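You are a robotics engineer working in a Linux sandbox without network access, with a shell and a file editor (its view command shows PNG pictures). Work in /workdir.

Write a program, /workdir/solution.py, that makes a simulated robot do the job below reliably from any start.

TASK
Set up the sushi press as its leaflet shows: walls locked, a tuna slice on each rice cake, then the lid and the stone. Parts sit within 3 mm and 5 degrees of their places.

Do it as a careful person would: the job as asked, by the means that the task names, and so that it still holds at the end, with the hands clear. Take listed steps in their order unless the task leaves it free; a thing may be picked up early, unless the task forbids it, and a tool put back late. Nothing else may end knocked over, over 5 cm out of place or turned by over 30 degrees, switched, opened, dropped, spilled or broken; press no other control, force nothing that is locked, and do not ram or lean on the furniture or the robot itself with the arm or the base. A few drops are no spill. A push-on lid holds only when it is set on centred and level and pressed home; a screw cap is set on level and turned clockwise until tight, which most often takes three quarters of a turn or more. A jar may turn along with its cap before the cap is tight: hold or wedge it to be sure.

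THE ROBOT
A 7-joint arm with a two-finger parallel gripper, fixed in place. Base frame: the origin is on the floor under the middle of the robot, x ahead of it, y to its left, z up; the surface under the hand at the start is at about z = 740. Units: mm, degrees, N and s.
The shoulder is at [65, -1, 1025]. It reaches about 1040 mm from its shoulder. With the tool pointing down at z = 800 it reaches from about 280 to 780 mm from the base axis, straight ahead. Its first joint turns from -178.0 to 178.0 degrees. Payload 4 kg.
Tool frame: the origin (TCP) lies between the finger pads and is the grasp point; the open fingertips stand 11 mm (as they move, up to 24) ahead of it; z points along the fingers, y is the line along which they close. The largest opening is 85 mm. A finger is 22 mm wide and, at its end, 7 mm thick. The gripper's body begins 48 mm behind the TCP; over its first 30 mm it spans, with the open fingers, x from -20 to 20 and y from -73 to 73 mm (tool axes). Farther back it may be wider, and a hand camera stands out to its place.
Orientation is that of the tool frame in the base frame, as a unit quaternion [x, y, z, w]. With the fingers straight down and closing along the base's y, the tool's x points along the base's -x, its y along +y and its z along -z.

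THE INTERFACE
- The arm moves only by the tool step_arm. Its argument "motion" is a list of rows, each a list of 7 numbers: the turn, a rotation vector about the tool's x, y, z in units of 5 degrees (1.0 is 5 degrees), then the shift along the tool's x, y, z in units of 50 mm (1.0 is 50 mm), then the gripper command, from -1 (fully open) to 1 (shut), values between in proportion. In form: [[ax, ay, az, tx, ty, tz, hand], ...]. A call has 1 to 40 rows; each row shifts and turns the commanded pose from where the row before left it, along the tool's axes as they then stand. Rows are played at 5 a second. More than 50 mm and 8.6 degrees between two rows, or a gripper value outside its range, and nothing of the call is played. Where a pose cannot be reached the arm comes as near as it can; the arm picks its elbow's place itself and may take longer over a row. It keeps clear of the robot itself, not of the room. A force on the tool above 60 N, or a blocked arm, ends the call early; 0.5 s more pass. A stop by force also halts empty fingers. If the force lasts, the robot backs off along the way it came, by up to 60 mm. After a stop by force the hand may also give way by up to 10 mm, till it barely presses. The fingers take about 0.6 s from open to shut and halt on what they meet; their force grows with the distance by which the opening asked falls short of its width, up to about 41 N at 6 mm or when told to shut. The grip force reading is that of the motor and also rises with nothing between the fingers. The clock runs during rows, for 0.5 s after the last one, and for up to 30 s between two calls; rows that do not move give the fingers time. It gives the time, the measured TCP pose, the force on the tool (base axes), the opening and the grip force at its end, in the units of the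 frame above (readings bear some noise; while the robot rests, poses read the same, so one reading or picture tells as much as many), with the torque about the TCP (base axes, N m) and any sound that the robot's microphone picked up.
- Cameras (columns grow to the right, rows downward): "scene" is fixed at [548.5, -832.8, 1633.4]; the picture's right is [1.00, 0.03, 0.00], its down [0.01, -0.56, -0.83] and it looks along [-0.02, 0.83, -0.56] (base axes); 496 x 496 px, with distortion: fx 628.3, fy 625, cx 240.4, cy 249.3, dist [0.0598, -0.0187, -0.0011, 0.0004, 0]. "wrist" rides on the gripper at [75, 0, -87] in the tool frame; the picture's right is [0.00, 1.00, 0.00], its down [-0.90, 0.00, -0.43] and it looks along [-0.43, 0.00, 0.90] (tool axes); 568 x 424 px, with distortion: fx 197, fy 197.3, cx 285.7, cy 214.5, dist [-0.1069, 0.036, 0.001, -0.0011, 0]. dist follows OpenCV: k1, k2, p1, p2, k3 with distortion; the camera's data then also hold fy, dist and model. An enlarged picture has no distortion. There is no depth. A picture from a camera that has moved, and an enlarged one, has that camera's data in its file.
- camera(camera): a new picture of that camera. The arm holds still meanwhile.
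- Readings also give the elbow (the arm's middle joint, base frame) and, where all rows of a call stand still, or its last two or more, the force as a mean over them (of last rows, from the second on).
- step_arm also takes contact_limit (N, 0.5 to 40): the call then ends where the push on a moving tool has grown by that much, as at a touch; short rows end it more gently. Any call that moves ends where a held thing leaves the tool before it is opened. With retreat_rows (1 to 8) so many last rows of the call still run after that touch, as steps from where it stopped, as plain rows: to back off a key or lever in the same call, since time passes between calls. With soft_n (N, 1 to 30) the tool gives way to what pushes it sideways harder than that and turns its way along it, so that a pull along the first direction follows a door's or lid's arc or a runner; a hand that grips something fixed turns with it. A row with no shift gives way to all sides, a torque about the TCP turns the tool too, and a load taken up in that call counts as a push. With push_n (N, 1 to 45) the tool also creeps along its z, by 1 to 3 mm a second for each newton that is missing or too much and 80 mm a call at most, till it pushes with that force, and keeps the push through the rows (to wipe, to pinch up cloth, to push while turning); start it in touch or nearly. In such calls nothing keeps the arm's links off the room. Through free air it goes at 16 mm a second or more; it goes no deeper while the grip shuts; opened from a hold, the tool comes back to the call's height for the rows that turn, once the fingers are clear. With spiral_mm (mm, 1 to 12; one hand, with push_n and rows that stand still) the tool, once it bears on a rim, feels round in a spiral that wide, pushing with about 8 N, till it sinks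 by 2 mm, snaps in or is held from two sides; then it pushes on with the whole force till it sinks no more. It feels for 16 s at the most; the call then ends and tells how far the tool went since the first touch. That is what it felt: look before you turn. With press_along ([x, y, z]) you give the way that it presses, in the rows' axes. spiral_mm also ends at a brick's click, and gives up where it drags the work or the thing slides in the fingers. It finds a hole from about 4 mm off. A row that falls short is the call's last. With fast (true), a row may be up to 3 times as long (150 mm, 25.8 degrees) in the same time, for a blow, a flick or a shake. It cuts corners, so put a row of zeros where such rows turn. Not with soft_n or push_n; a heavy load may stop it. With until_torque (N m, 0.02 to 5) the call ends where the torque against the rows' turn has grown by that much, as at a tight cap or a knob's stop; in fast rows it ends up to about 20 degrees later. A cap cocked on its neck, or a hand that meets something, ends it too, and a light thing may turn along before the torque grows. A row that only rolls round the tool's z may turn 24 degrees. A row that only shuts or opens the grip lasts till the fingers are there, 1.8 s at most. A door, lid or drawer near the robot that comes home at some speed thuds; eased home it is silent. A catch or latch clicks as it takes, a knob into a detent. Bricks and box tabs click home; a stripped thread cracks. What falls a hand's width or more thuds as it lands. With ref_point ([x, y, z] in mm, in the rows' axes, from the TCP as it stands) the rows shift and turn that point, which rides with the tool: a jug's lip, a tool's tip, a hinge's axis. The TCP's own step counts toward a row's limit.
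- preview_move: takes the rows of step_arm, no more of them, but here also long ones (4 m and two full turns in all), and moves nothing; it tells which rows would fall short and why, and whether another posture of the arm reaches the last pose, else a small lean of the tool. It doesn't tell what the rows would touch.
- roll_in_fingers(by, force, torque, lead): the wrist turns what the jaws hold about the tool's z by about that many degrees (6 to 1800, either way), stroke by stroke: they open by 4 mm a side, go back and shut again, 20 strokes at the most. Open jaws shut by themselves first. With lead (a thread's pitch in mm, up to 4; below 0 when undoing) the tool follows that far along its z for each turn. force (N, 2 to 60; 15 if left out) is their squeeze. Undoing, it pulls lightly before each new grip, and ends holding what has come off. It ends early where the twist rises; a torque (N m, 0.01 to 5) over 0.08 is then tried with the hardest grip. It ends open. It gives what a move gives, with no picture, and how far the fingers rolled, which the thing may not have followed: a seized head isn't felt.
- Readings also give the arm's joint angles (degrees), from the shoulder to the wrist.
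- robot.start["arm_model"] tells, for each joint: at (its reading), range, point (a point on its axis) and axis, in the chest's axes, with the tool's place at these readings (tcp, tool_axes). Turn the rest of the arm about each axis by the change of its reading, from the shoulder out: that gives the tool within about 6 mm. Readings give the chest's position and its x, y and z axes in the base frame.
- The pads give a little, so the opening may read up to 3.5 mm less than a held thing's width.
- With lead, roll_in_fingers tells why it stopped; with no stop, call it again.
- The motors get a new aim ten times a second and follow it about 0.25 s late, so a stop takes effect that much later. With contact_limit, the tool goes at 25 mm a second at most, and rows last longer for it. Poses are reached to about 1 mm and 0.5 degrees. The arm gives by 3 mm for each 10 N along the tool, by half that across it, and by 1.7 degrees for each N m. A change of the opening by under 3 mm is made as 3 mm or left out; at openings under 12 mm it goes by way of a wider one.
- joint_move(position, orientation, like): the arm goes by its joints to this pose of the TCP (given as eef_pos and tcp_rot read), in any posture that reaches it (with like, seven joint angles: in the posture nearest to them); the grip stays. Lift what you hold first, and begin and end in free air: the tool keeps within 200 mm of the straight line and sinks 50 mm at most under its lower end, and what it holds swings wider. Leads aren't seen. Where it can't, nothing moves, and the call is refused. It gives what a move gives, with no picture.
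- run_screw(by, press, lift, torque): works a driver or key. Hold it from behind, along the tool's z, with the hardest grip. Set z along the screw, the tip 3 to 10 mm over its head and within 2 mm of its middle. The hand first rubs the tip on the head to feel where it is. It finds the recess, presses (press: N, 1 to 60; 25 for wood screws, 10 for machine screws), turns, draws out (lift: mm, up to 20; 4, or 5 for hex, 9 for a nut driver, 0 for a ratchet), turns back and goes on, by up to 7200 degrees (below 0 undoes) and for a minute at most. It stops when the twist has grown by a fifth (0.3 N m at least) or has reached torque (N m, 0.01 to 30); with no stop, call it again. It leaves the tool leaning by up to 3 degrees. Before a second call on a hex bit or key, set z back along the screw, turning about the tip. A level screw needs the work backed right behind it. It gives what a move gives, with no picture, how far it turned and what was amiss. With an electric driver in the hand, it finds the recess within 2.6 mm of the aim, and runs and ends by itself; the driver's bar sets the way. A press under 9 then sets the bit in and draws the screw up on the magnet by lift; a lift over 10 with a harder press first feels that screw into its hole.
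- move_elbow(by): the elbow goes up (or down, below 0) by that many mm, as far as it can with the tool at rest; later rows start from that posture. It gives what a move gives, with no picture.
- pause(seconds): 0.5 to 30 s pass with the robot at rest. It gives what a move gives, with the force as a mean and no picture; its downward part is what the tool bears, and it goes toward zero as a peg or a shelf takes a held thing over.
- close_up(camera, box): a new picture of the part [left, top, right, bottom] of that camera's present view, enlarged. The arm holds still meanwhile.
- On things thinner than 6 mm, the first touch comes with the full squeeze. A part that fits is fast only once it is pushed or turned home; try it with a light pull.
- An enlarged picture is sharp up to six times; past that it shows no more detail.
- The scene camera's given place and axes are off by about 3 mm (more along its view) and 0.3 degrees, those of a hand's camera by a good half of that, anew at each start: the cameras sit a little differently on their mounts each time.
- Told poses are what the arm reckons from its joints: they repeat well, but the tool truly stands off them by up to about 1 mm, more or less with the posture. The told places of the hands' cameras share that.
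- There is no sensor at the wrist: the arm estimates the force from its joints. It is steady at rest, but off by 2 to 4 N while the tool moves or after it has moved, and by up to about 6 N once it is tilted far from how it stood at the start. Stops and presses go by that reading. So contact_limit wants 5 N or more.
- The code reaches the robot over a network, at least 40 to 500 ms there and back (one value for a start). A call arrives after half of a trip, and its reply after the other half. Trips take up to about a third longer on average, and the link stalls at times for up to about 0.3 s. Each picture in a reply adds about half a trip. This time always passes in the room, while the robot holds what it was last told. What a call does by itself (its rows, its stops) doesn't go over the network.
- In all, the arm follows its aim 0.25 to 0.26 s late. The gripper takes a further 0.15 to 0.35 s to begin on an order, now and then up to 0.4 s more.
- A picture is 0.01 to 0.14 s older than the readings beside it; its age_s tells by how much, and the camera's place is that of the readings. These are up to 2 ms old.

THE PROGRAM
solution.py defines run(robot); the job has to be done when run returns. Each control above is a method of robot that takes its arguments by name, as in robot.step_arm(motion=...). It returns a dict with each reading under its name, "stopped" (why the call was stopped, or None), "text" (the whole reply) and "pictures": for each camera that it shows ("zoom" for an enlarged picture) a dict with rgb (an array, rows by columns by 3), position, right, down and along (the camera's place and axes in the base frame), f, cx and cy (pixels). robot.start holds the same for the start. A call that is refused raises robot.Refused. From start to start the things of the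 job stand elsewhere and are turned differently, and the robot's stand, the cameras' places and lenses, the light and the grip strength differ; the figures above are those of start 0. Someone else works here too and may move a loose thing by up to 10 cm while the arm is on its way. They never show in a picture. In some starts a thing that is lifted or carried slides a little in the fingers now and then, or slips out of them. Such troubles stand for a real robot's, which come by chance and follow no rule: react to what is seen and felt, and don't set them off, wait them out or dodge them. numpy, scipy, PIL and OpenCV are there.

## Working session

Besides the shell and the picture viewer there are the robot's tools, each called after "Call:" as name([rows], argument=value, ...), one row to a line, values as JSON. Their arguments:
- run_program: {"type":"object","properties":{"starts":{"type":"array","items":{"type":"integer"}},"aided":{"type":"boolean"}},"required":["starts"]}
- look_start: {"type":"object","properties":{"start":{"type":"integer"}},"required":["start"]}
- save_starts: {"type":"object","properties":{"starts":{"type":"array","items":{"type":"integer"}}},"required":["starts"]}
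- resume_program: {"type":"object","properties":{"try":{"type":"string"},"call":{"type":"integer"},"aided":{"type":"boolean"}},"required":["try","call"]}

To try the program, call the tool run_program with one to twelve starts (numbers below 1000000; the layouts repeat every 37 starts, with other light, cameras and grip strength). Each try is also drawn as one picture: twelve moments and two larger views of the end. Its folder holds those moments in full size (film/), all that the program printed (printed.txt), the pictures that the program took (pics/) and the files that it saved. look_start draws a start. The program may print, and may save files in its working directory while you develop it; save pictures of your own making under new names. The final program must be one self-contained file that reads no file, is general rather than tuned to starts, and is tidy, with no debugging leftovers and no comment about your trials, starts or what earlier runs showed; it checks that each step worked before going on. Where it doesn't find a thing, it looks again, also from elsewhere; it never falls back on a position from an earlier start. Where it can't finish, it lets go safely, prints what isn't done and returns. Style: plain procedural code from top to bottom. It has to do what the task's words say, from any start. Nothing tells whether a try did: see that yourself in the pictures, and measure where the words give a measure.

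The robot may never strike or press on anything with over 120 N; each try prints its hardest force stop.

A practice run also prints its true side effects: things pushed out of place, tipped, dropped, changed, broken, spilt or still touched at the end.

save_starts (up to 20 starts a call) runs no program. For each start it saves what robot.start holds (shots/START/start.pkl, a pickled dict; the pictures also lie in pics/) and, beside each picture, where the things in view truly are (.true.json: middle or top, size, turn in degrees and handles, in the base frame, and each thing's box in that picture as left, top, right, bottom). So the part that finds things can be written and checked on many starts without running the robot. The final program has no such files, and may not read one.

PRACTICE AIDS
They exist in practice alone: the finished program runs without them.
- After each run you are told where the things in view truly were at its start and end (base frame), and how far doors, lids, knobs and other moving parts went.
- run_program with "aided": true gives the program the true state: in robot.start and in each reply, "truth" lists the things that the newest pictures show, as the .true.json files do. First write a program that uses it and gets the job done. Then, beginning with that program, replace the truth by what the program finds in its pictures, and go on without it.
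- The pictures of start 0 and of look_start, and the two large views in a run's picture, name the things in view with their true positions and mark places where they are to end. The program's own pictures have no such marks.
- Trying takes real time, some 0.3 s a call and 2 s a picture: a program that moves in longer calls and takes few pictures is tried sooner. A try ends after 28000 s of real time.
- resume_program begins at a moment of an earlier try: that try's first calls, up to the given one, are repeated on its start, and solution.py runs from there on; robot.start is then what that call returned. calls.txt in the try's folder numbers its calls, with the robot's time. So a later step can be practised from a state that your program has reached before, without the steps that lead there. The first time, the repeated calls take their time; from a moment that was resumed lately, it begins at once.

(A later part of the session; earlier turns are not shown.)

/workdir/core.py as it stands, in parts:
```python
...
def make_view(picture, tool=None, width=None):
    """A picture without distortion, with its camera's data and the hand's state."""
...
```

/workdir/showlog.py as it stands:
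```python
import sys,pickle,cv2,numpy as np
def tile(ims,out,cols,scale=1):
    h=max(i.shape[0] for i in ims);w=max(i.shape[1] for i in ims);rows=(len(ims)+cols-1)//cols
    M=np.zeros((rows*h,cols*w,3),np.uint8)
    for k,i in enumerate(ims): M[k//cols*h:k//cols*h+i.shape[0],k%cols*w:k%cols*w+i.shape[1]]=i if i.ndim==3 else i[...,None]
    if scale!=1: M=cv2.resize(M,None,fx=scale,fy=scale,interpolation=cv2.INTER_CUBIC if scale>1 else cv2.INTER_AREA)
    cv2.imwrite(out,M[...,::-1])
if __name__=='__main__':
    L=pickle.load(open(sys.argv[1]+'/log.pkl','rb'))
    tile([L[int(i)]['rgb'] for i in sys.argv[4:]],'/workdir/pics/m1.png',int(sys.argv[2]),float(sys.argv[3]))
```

Call:
run_program(starts=[0,2,3,7,8,9,11,19,22,23,31,34], aided=true)

```text
start 0: the program ran to its end; ended at 27 s after 24 calls; force stops 0; side effects: none; picture: runs/008_start0/film.png
truly, at the start (base frame, mm): press base middle [359.0, 315.0, 752.0], turned -129.0 degrees; long press wall middle [259.0, 648.0, 772.0], turned -45.0 degrees; short press wall middle [150.0, 608.0, 770.0], turned 128.0 degrees; long press wall middle [270.0, 541.0, 772.0], turned -46.0 degrees; short press wall middle [433.0, 511.0, 746.0], turned 114.0 degrees; rice cake middle [491.0, 114.0, 754.0], turned -41.0 degrees; tuna slice middle [551.0, 62.0, 749.0], turned -41.0 degrees; rice cake middle [538.0, 168.0, 754.0], turned -41.0 degrees; tuna slice middle [598.0, 116.0, 749.0], turned -41.0 degrees; rice cake middle [585.0, 223.0, 754.0], turned -41.0 degrees; tuna slice middle [645.0, 171.0, 749.0], turned -41.0 degrees; press lid middle [91.0, 522.0, 765.0], turned -30.0 degrees; press stone middle [219.0, 358.0, 770.0], turned 100.0 degrees; draining board middle [231.0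, 503.0, 747.0], turned -46.0 degrees; grinder nut middle [13.0, 734.0, 893.0], turned -45.0 degrees; grinder head middle [13.0, 734.0, 865.0], turned -45.0 degrees
truly, at the end (base frame, mm): press base middle [359.0, 315.0, 752.0], turned -129.0 degrees; long press wall middle [259.0, 648.0, 772.0], turned -45.0 degrees; short press wall middle [150.0, 608.0, 770.0], turned 128.0 degrees; long press wall middle [270.0, 541.0, 772.0], turned -46.0 degrees; short press wall middle [433.0, 511.0, 746.0], turned 114.0 degrees; rice cake middle [491.0, 114.0, 754.0], turned -41.0 degrees; tuna slice middle [551.0, 62.0, 749.0], turned -41.0 degrees; rice cake middle [538.0, 168.0, 754.0], turned -41.0 degrees; tuna slice middle [598.0, 116.0, 749.0], turned -41.0 degrees; rice cake middle [585.0, 223.0, 754.0], turned -41.0 degrees; tuna slice middle [645.0, 171.0, 749.0], turned -41.0 degrees; press lid middle [91.0, 522.0, 765.0], turned -30.0 degrees; press stone middle [219.0, 358.0, 770.0], turned 100.0 degrees; grinder nut middle [13.0, 734.0, 893.0], turned -45.0 degrees; grinder head middle [13.0, 734.0, 865.0], turned -45.0 degrees; grinder barrel middle [13.0, 734.0, 806.0], turned -45.0 degrees

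start 2: the program ran to its end; ended at 32 s after 25 calls; force stops 0; side effects: none; picture: runs/008_start2/film.png
truly, at the start (base frame, mm): press base middle [575.0, 243.0, 752.0], turned -17.0 degrees; long press wall middle [476.0, 540.0, 772.0], turned -45.0 degrees; short press wall middle [308.0, 556.0, 770.0], turned 126.0 degrees; long press wall middle [444.0, 508.0, 772.0], turned -45.0 degrees; short press wall middle [591.0, 472.0, 764.0], turned -128.0 degrees; rice cake middle [666.0, 54.0, 754.0], turned -42.0 degrees; tuna slice middle [725.0, 0.0, 749.0], turned -42.0 degrees; rice cake middle [714.0, 107.0, 754.0], turned -42.0 degrees; tuna slice middle [773.0, 53.0, 749.0], turned -42.0 degrees; rice cake middle [763.0, 160.0, 754.0], turned -42.0 degrees; tuna slice middle [822.0, 107.0, 749.0], turned -42.0 degrees; press lid middle [230.0, 481.0, 762.0], turned -130.0 degrees; press stone middle [391.0, 327.0, 770.0], turned 56.0 degrees; sushi plate middle [744.0, 80.0, 744.0], turned -42.0 degrees
truly, at the end (base frame, mm): press base middle [575.0, 243.0, 752.0], turned -17.0 degrees; long press wall middle [476.0, 540.0, 772.0], turned -45.0 degrees; short press wall middle [308.0, 556.0, 770.0], turned 126.0 degrees; long press wall middle [444.0, 508.0, 772.0], turned -45.0 degrees; short press wall middle [591.0, 472.0, 764.0], turned -128.0 degrees; rice cake middle [666.0, 54.0, 754.0], turned -42.0 degrees; tuna slice middle [725.0, 0.0, 749.0], turned -42.0 degrees; rice cake middle [714.0, 107.0, 754.0], turned -42.0 degrees; tuna slice middle [773.0, 53.0, 749.0], turned -42.0 degrees; rice cake middle [763.0, 160.0, 754.0], turned -42.0 degrees; tuna slice middle [822.0, 107.0, 749.0], turned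 -42.0 degrees; press lid middle [230.0, 481.0, 762.0], turned -130.0 degrees; press stone middle [391.0, 327.0, 770.0], turned 56.0 degrees; sushi plate middle [744.0, 80.0, 744.0], turned -42.0 degrees

start 3: the program ran to its end; ended at 34 s after 24 calls; force stops 0; side effects: none; picture: runs/008_start3/film.png
truly, at the start (base frame, mm): press base middle [551.0, -196.0, 752.0], turned -166.0 degrees; long press wall middle [568.0, 23.0, 772.0], turned -90.0 degrees; short press wall middle [348.0, 82.0, 772.0], turned -94.0 degrees; long press wall middle [601.0, 112.0, 764.0], turned -90.0 degrees; short press wall middle [478.0, -37.0, 772.0], turned -90.0 degrees; rice cake middle [405.0, -450.0, 754.0], turned -80.0 degrees; tuna slice middle [419.0, -529.0, 749.0], turned -80.0 degrees; rice cake middle [476.0, -437.0, 754.0], turned -80.0 degrees; tuna slice middle [490.0, -516.0, 749.0], turned -80.0 degrees; rice cake middle [546.0, -424.0, 754.0], turned -80.0 degrees; tuna slice middle [561.0, -503.0, 749.0], turned -80.0 degrees; press lid middle [411.0, 150.0, 764.0], turned -93.0 degrees; press stone middle [329.0, -59.0, 768.0], turned -72.0 degrees; draining board middle [468.0, 23.0, 747.0], turned -90.0 degrees; sushi plate middle [483.0, -477.0, 744.0], turned -80.0 degrees; box leaflet middle [842.0, -60.0, 873.0], turned -90.0 degrees
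truly, at the end (base frame, mm): press base middle [551.0, -196.0, 752.0], turned -166.0 degrees; long press wall middle [568.0, 23.0, 772.0], turned -90.0 degrees; short press wall middle [348.0, 82.0, 772.0], turned -94.0 degrees; long press wall middle [601.0, 112.0, 764.0], turned -90.0 degrees; short press wall middle [478.0, -37.0, 772.0], turned -90.0 degrees; rice cake middle [405.0, -450.0, 754.0], turned -80.0 degrees; tuna slice middle [419.0, -529.0, 749.0], turned -80.0 degrees; rice cake middle [476.0, -437.0, 754.0], turned -80.0 degrees; tuna slice middle [490.0, -516.0, 749.0], turned -80.0 degrees; rice cake middle [546.0, -424.0, 754.0], turned -80.0 degrees; tuna slice middle [561.0, -503.0, 749.0], turned -80.0 degrees; press lid middle [411.0, 150.0, 764.0], turned -93.0 degrees; press stone middle [329.0, -59.0, 768.0], turned -72.0 degrees; sushi plate middle [483.0, -477.0, 744.0], turned -80.0 degrees

start 7: the program ran to its end; ended at 36 s after 24 calls; force stops 0; side effects: none; picture: runs/008_start7/film.png
truly, at the start (base frame, mm): press base middle [462.0, -147.0, 752.0], turned -160.0 degrees; long press wall middle [567.0, 142.0, 772.0], turned -91.0 degrees; short press wall middle [315.0, 215.0, 746.0], turned 87.0 degrees; long press wall middle [522.0, 143.0, 772.0], turned -91.0 degrees; short press wall middle [476.0, 84.0, 772.0], turned -91.0 degrees; rice cake middle [373.0, -365.0, 754.0], turned -80.0 degrees; tuna slice middle [387.0, -444.0, 749.0], turned -80.0 degrees; rice cake middle [443.0, -352.0, 754.0], turned -80.0 degrees; tuna slice middle [458.0, -431.0, 749.0], turned -80.0 degrees; rice cake middle [514.0, -339.0, 754.0], turned -80.0 degrees; tuna slice middle [528.0, -418.0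, 749.0], turned -80.0 degrees; press lid middle [398.0, 182.0, 765.0], turned -91.0 degrees; press stone middle [360.0, 22.0, 769.0], turned 130.0 degrees; draining board middle [467.0, 144.0, 747.0], turned -91.0 degrees; box leaflet middle [842.0, 40.0, 873.0], turned -90.0 degrees; grinder nut middle [478.0, 460.0, 893.0], turned -90.0 degrees
truly, at the end (base frame, mm): press base middle [462.0, -147.0, 752.0], turned -160.0 degrees; long press wall middle [567.0, 142.0, 772.0], turned -91.0 degrees; short press wall middle [315.0, 215.0, 746.0], turned 87.0 degrees; long press wall middle [522.0, 143.0, 772.0], turned -91.0 degrees; short press wall middle [476.0, 84.0, 772.0], turned -91.0 degrees; rice cake middle [373.0, -365.0, 754.0], turned -80.0 degrees; tuna slice middle [387.0, -444.0, 749.0], turned -80.0 degrees; rice cake middle [443.0, -352.0, 754.0], turned -80.0 degrees; tuna slice middle [458.0, -431.0, 749.0], turned -80.0 degrees; rice cake middle [514.0, -339.0, 754.0], turned -80.0 degrees; tuna slice middle [528.0, -418.0, 749.0], turned -80.0 degrees; press lid middle [398.0, 182.0, 765.0], turned -91.0 degrees; press stone middle [360.0, 22.0, 769.0], turned 130.0 degrees; grinder nut middle [478.0, 460.0, 893.0], turned -90.0 degrees; grinder head middle [478.0, 460.0, 865.0], turned -90.0 degrees; draining board middle [467.0, 144.0, 747.0], turned -91.0 degrees

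start 8: the program ran to its end; ended at 33 s after 24 calls; force stops 0; side effects: none; picture: runs/008_start8/film.png
truly, at the start (base frame, mm): press base middle [460.0, 248.0, 752.0], turned -119.0 degrees; long press wall middle [383.0, 535.0, 772.0], turned -38.0 degrees; short press wall middle [228.0, 546.0, 770.0], turned -18.0 degrees; long press wall middle [356.0, 499.0, 772.0], turned -38.0 degrees; short press wall middle [375.0, 427.0, 772.0], turned -38.0 degrees; rice cake middle [572.0, 59.0, 754.0], turned -45.0 degrees; tuna slice middle [628.0, 2.0, 749.0], turned -45.0 degrees; rice cake middle [623.0, 110.0, 754.0], turned -45.0 degrees; tuna slice middle [680.0, 53.0, 749.0], turned -45.0 degrees; rice cake middle [675.0, 160.0, 754.0], turned -45.0 degrees; tuna slice middle [731.0, 104.0, 749.0], turned -45.0 degrees; press lid middle [186.0, 398.0, 765.0], turned 125.0 degrees; press stone middle [346.0, 348.0, 770.0], turned 52.0 degrees; draining board middle [322.0, 456.0, 747.0], turned -38.0 degrees; grinder head middle [83.0, 663.0, 865.0], turned -45.0 degrees; grinder barrel middle [83.0, 663.0, 806.0], turned -45.0 degrees
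truly, at the end (base frame, mm): press base middle [460.0, 248.0, 752.0], turned -119.0 degrees; long press wall middle [383.0, 535.0, 772.0], turned -38.0 degrees; short press wall middle [228.0, 546.0, 770.0], turned -18.0 degrees; long press wall middle [356.0, 499.0, 772.0], turned -38.0 degrees; short press wall middle [375.0, 427.0, 772.0], turned -38.0 degrees; rice cake middle [572.0, 59.0, 754.0], turned -45.0 degrees; tuna slice middle [628.0, 2.0, 749.0], turned -45.0 degrees; rice cake middle [623.0, 110.0, 754.0], turned -45.0 degrees; tuna slice middle [680.0, 53.0, 749.0], turned -45.0 degrees; rice cake middle [675.0, 160.0, 754.0], turned -45.0 degrees; tuna slice middle [731.0, 104.0, 749.0], turned -45.0 degrees; press lid middle [186.0, 398.0, 765.0], turned 125.0 degrees; press stone middle [346.0, 348.0, 770.0], turned 52.0 degrees; grinder nut middle [83.0, 663.0, 893.0], turned -45.0 degrees; grinder head middle [83.0, 663.0, 865.0], turned -45.0 degrees; grinder barrel middle [83.0, 663.0, 806.0], turned -45.0 degrees

start 9: the program ran to its end; ended at 29 s after 24 calls; force stops 0; side effects: none; picture: runs/008_start9/film.png
truly, at the start (base frame, mm): press base middle [547.0, 377.0, 752.0], turned 8.0 degrees; long press wall middle [395.0, 592.0, 772.0], turned -47.0 degrees; short press wall middle [198.0, 618.0, 750.0], turned 86.0 degrees; long press wall middle [362.0, 562.0, 772.0], turned -47.0 degrees; short press wall middle [370.0, 487.0, 772.0], turned -47.0 degrees; rice cake middle [577.0, 153.0, 754.0], turned -51.0 degrees; tuna slice middle [628.0, 90.0, 749.0], turned -51.0 degrees; rice cake middle [633.0, 198.0, 754.0], turned -51.0 degrees; tuna slice middle [684.0, 136.0, 749.0], turned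 -51.0 degrees; rice cake middle [689.0, 243.0, 754.0], turned -51.0 degrees; tuna slice middle [739.0, 181.0, 749.0], turned -51.0 degrees; press lid middle [155.0, 540.0, 764.0], turned -45.0 degrees; press stone middle [316.0, 389.0, 770.0], turned 16.0 degrees; sushi plate middle [658.0, 167.0, 744.0], turned -51.0 degrees
truly, at the end (base frame, mm): press base middle [547.0, 377.0, 752.0], turned 8.0 degrees; long press wall middle [395.0, 592.0, 772.0], turned -47.0 degrees; short press wall middle [198.0, 618.0, 750.0], turned 86.0 degrees; long press wall middle [362.0, 562.0, 772.0], turned -47.0 degrees; short press wall middle [370.0, 487.0, 772.0], turned -47.0 degrees; rice cake middle [577.0, 153.0, 754.0], turned -51.0 degrees; tuna slice middle [628.0, 90.0, 749.0], turned -51.0 degrees; rice cake middle [633.0, 198.0, 754.0], turned -51.0 degrees; tuna slice middle [684.0, 136.0, 749.0], turned -51.0 degrees; rice cake middle [689.0, 243.0, 754.0], turned -51.0 degrees; tuna slice middle [739.0, 181.0, 749.0], turned -51.0 degrees; press lid middle [155.0, 540.0, 764.0], turned -45.0 degrees; press stone middle [316.0, 389.0, 770.0], turned 16.0 degrees; sushi plate middle [658.0, 167.0, 744.0], turned -51.0 degrees

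start 11: the program ran to its end; ended at 26 s after 24 calls; force stops 0; side effects: none; picture: runs/008_start11/film.png
truly, at the start (base frame, mm): press base middle [613.0, 255.0, 752.0], turned 110.0 degrees; long press wall middle [454.0, 506.0, 772.0], turned -45.0 degrees; short press wall middle [248.0, 498.0, 764.0], turned -143.0 degrees; long press wall middle [342.0, 530.0, 772.0], turned -45.0 degrees; short press wall middle [432.0, 400.0, 772.0], turned -45.0 degrees; rice cake middle [664.0, 8.0, 754.0], turned -36.0 degrees; tuna slice middle [729.0, -38.0, 749.0], turned -36.0 degrees; rice cake middle [706.0, 67.0, 754.0], turned -36.0 degrees; tuna slice middle [771.0, 20.0, 749.0], turned -36.0 degrees; rice cake middle [748.0, 125.0, 754.0], turned -36.0 degrees; tuna slice middle [813.0, 79.0, 749.0], turned -36.0 degrees; press lid middle [283.0, 395.0, 765.0], turned -135.0 degrees; press stone middle [406.0, 311.0, 770.0], turned -4.0 degrees; draining board middle [383.0, 436.0, 747.0], turned -45.0 degrees; sushi plate middle [739.0, 44.0, 744.0], turned -36.0 degrees
truly, at the end (base frame, mm): press base middle [613.0, 255.0, 752.0], turned 110.0 degrees; long press wall middle [454.0, 506.0, 772.0], turned -45.0 degrees; short press wall middle [248.0, 498.0, 764.0], turned -143.0 degrees; long press wall middle [342.0, 530.0, 772.0], turned -45.0 degrees; short press wall middle [432.0, 400.0, 772.0], turned -45.0 degrees; rice cake middle [664.0, 8.0, 754.0], turned -36.0 degrees; tuna slice middle [729.0, -38.0, 749.0], turned -36.0 degrees; rice cake middle [706.0, 67.0, 754.0], turned -36.0 degrees; tuna slice middle [771.0, 20.0, 749.0], turned -36.0 degrees; rice cake middle [748.0, 125.0, 754.0], turned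 -36.0 degrees; tuna slice middle [813.0, 79.0, 749.0], turned -36.0 degrees; press lid middle [283.0, 395.0, 765.0], turned -135.0 degrees; press stone middle [406.0, 311.0, 770.0], turned -4.0 degrees; draining board middle [383.0, 436.0, 747.0], turned -45.0 degrees; grinder nut middle [154.0, 663.0, 893.0], turned -45.0 degrees; grinder head middle [154.0, 663.0, 865.0], turned -45.0 degrees

start 19: the program ran to its end; ended at 26 s after 24 calls; force stops 0; side effects: none; picture: runs/008_start19/film.png
truly, at the start (base frame, mm): press base middle [596.0, 149.0, 752.0], turned -163.0 degrees; long press wall middle [478.0, 419.0, 772.0], turned -56.0 degrees; short press wall middle [370.0, 419.0, 772.0], turned -56.0 degrees; long press wall middle [440.0, 394.0, 772.0], turned -56.0 degrees; short press wall middle [437.0, 319.0, 772.0], turned -56.0 degrees; rice cake middle [645.0, -48.0, 754.0], turned -42.0 degrees; tuna slice middle [705.0, -102.0, 749.0], turned -42.0 degrees; rice cake middle [693.0, 5.0, 754.0], turned -42.0 degrees; tuna slice middle [753.0, -48.0, 749.0], turned -42.0 degrees; rice cake middle [741.0, 59.0, 754.0], turned -42.0 degrees; tuna slice middle [801.0, 5.0, 749.0], turned -42.0 degrees; press lid middle [207.0, 366.0, 761.0], turned -95.0 degrees; press stone middle [368.0, 210.0, 770.0], turned -166.0 degrees; draining board middle [395.0, 363.0, 747.0], turned -56.0 degrees
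truly, at the end (base frame, mm): press base middle [596.0, 149.0, 752.0], turned -163.0 degrees; long press wall middle [478.0, 419.0, 772.0], turned -56.0 degrees; short press wall middle [370.0, 419.0, 772.0], turned -56.0 degrees; long press wall middle [440.0, 394.0, 772.0], turned -56.0 degrees; short press wall middle [437.0, 319.0, 772.0], turned -56.0 degrees; rice cake middle [645.0, -48.0, 754.0], turned -42.0 degrees; tuna slice middle [705.0, -102.0, 749.0], turned -42.0 degrees; rice cake middle [693.0, 5.0, 754.0], turned -42.0 degrees; tuna slice middle [753.0, -48.0, 749.0], turned -42.0 degrees; rice cake middle [741.0, 59.0, 754.0], turned -42.0 degrees; tuna slice middle [801.0, 5.0, 749.0], turned -42.0 degrees; press lid middle [207.0, 366.0, 761.0], turned -95.0 degrees; press stone middle [368.0, 210.0, 770.0], turned -166.0 degrees; draining board middle [395.0, 363.0, 747.0], turned -56.0 degrees; grinder nut middle [154.0, 593.0, 893.0], turned -45.0 degrees; grinder head middle [154.0, 593.0, 865.0], turned -45.0 degrees

start 22: the program ran to its end; ended at 35 s after 24 calls; force stops 0; side effects: none; picture: runs/008_start22/film.png
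truly, at the start (base frame, mm): press base middle [517.0, 373.0, 752.0], turned -58.0 degrees; long press wall middle [351.0, 675.0, 746.0], turned 149.0 degrees; short press wall middle [202.0, 556.0, 772.0], turned 135.0 degrees; long press wall middle [330.0, 549.0, 772.0], turned -45.0 degrees; short press wall middle [341.0, 475.0, 772.0], turned -45.0 degrees; rice cake middle [583.0, 132.0, 754.0], turned -41.0 degrees; tuna slice middle [644.0, 79.0, 749.0], turned -41.0 degrees; rice cake middle [630.0, 186.0, 754.0], turned -41.0 degrees; tuna slice middle [691.0, 134.0, 749.0], turned -41.0 degrees; rice cake middle [678.0, 241.0, 754.0], turned -41.0 degrees; tuna slice middle [738.0, 188.0, 749.0], turned -41.0 degrees; press lid middle [138.0, 480.0, 765.0], turned 56.0 degrees; press stone middle [239.0, 377.0, 770.0], turned -74.0 degrees; draining board middle [292.0, 510.0, 747.0], turned -45.0 degrees
truly, at the end (base frame, mm): press base middle [517.0, 373.0, 752.0], turned -58.0 degrees; long press wall middle [351.0, 675.0, 746.0], turned 149.0 degrees; short press wall middle [202.0, 556.0, 772.0], turned 135.0 degrees; long press wall middle [330.0, 549.0, 772.0], turned -45.0 degrees; short press wall middle [341.0, 475.0, 772.0], turned -45.0 degrees; rice cake middle [583.0, 132.0, 754.0], turned -41.0 degrees; tuna slice middle [644.0, 79.0, 749.0], turned -41.0 degrees; rice cake middle [630.0, 186.0, 754.0], turned -41.0 degrees; tuna slice middle [691.0, 134.0, 749.0], turned -41.0 degrees; rice cake middle [678.0, 241.0, 754.0], turned -41.0 degrees; tuna slice middle [738.0, 188.0, 749.0], turned -41.0 degrees; press lid middle [138.0, 480.0, 765.0], turned 56.0 degrees; press stone middle [239.0, 377.0, 770.0], turned -74.0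 degrees; grinder nut middle [83.0, 734.0, 893.0], turned -45.0 degrees; grinder head middle [83.0, 734.0, 865.0], turned -45.0 degrees; grinder barrel middle [83.0, 734.0, 806.0], turned -45.0 degrees

start 23: the program ran to its end; ended at 25 s after 24 calls; force stops 0; side effects: none; picture: runs/008_start23/film.png
truly, at the start (base frame, mm): press base middle [624.0, 277.0, 752.0], turned 180.0 degrees; long press wall middle [528.0, 582.0, 746.0], turned -46.0 degrees; short press wall middle [360.0, 521.0, 772.0], turned -42.0 degrees; long press wall middle [435.0, 514.0, 772.0], turned -42.0 degrees; short press wall middle [450.0, 441.0, 772.0], turned -42.0 degrees; rice cake middle [674.0, 35.0, 754.0], turned -43.0 degrees; tuna slice middle [733.0, -20.0, 749.0], turned -43.0 degrees; rice cake middle [723.0, 88.0, 754.0], turned -43.0 degrees; tuna slice middle [782.0, 33.0, 749.0], turned -43.0 degrees; rice cake middle [772.0, 140.0, 754.0], turned -43.0 degrees; tuna slice middle [831.0, 86.0, 749.0], turned -43.0 degrees; press lid middle [257.0, 471.0, 765.0], turned 77.0 degrees; press stone middle [409.0, 332.0, 770.0], turned -64.0 degrees; draining board middle [398.0, 473.0, 747.0], turned -42.0 degrees; grinder nut middle [190.0, 699.0, 893.0], turned -45.0 degrees
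truly, at the end (base frame, mm): press base middle [624.0, 277.0, 752.0], turned 180.0 degrees; long press wall middle [528.0, 582.0, 746.0], turned -46.0 degrees; short press wall middle [360.0, 521.0, 772.0], turned -42.0 degrees; long press wall middle [435.0, 514.0, 772.0], turned -42.0 degrees; short press wall middle [450.0, 441.0, 772.0], turned -42.0 degrees; rice cake middle [674.0, 35.0, 754.0], turned -43.0 degrees; tuna slice middle [733.0, -20.0, 749.0], turned -43.0 degrees; rice cake middle [723.0, 88.0, 754.0], turned -43.0 degrees; tuna slice middle [782.0, 33.0, 749.0], turned -43.0 degrees; rice cake middle [772.0, 140.0, 754.0], turned -43.0 degrees; tuna slice middle [831.0, 86.0, 749.0], turned -43.0 degrees; press lid middle [257.0, 471.0, 765.0], turned 77.0 degrees; press stone middle [409.0, 332.0, 770.0], turned -64.0 degrees; draining board middle [398.0, 473.0, 747.0], turned -42.0 degrees; grinder nut middle [190.0, 699.0, 893.0], turned -45.0 degrees; grinder head middle [190.0, 699.0, 865.0], turned -45.0 degrees

start 31: the program ran to its end; ended at 28 s after 24 calls; force stops 0; side effects: none; picture: runs/008_start31/film.png
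truly, at the start (base frame, mm): press base middle [488.0, -180.0, 752.0], turned 7.0 degrees; long press wall middle [568.0, 95.0, 772.0], turned -90.0 degrees; short press wall middle [478.0, 155.0, 772.0], turned -90.0 degrees; long press wall middle [541.0, 59.0, 772.0], turned -91.0 degrees; short press wall middle [445.0, 49.0, 772.0], turned -93.0 degrees; rice cake middle [410.0, -405.0, 754.0], turned -85.0 degrees; tuna slice middle [416.0, -485.0, 749.0], turned -85.0 degrees; rice cake middle [481.0, -399.0, 754.0], turned -85.0 degrees; tuna slice middle [488.0, -479.0, 749.0], turned -85.0 degrees; rice cake middle [553.0, -393.0, 754.0], turned -85.0 degrees; tuna slice middle [559.0, -473.0, 749.0], turned -85.0 degrees; press lid middle [350.0, 156.0, 765.0], turned -79.0 degrees; press stone middle [353.0, -37.0, 768.0], turned -89.0 degrees; draining board middle [468.0, 95.0, 747.0], turned -90.0 degrees; grinder nut middle [478.0, 410.0, 893.0], turned -90.0 degrees; grinder head middle [478.0, 410.0, 865.0], turned -90.0 degrees
truly, at the end (base frame, mm): press base middle [488.0, -180.0, 752.0], turned 7.0 degrees; long press wall middle [568.0, 95.0, 772.0], turned -90.0 degrees; short press wall middle [478.0, 155.0, 772.0], turned -90.0 degrees; long press wall middle [541.0, 59.0, 772.0], turned -91.0 degrees; short press wall middle [445.0, 49.0, 772.0], turned -93.0 degrees; rice cake middle [410.0, -405.0, 754.0], turned -85.0 degrees; tuna slice middle [416.0, -485.0, 749.0], turned -85.0 degrees; rice cake middle [481.0, -399.0, 754.0], turned -85.0 degrees; tuna slice middle [488.0, -479.0, 749.0], turned -85.0 degrees; rice cake middle [553.0, -393.0, 754.0], turned -85.0 degrees; tuna slice middle [559.0, -473.0, 749.0], turned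 -85.0 degrees; press lid middle [350.0, 156.0, 765.0], turned -79.0 degrees; press stone middle [353.0, -37.0, 768.0], turned -89.0 degrees; grinder nut middle [478.0, 410.0, 893.0], turned -90.0 degrees; grinder head middle [478.0, 410.0, 865.0], turned -90.0 degrees; grinder barrel middle [478.0, 410.0, 806.0], turned -90.0 degrees

start 34: the program ran to its end; ended at 30 s after 24 calls; force stops 0; side effects: none; picture: runs/008_start34/film.png
truly, at the start (base frame, mm): press base middle [517.0, 216.0, 752.0], turned -49.0 degrees; long press wall middle [393.0, 624.0, 746.0], turned -32.0 degrees; short press wall middle [334.0, 481.0, 772.0], turned -47.0 degrees; long press wall middle [408.0, 468.0, 772.0], turned -47.0 degrees; short press wall middle [417.0, 394.0, 772.0], turned -47.0 degrees; rice cake middle [678.0, 98.0, 754.0], turned -68.0 degrees; tuna slice middle [709.0, 24.0, 749.0], turned -68.0 degrees; rice cake middle [745.0, 125.0, 754.0], turned -68.0 degrees; tuna slice middle [775.0, 51.0, 749.0], turned -68.0 degrees; rice cake middle [812.0, 153.0, 754.0], turned -68.0 degrees; tuna slice middle [842.0, 79.0, 749.0], turned -68.0 degrees; press lid middle [222.0, 443.0, 765.0], turned -116.0 degrees; press stone middle [340.0, 287.0, 770.0], turned 72.0 degrees
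truly, at the end (base frame, mm): press base middle [517.0, 216.0, 752.0], turned -49.0 degrees; long press wall middle [393.0, 624.0, 746.0], turned -32.0 degrees; short press wall middle [334.0, 481.0, 772.0], turned -47.0 degrees; long press wall middle [408.0, 468.0, 772.0], turned -47.0 degrees; short press wall middle [417.0, 394.0, 772.0], turned -47.0 degrees; rice cake middle [678.0, 98.0, 754.0], turned -68.0 degrees; tuna slice middle [709.0, 24.0, 749.0], turned -68.0 degrees; rice cake middle [745.0, 125.0, 754.0], turned -68.0 degrees; tuna slice middle [775.0, 51.0, 749.0], turned -68.0 degrees; rice cake middle [812.0, 153.0, 754.0], turned -68.0 degrees; tuna slice middle [842.0, 79.0, 749.0], turned -68.0 degrees; press lid middle [222.0, 443.0, 765.0], turned -116.0 degrees; press stone middle [340.0, 287.0, 770.0], turned 72.0 degrees; sushi plate middle [760.0, 88.0, 744.0], turned -68.0 degrees
```

```bash
cd /workdir
cat >> tools.py <<'E'
def loadviews(path): return [make_view(*x) for x in pickle.load(open(path,'rb'))]
E
cat > t3.py <<'E'
from tools import *
ims=[]
for s,ks in ((9,(6,7,8,9)),(11,(4,6,9,12)),(31,(3,6,9,12))):
    V=loadviews(f'runs/008_start{s}/views.pkl')
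    ims+=[V[k]['rgb'].astype(np.uint8) for k in ks]
tile(ims,'pics/m1.png',4,.8)
E
python3 t3.py
```

```text
(no output)
```

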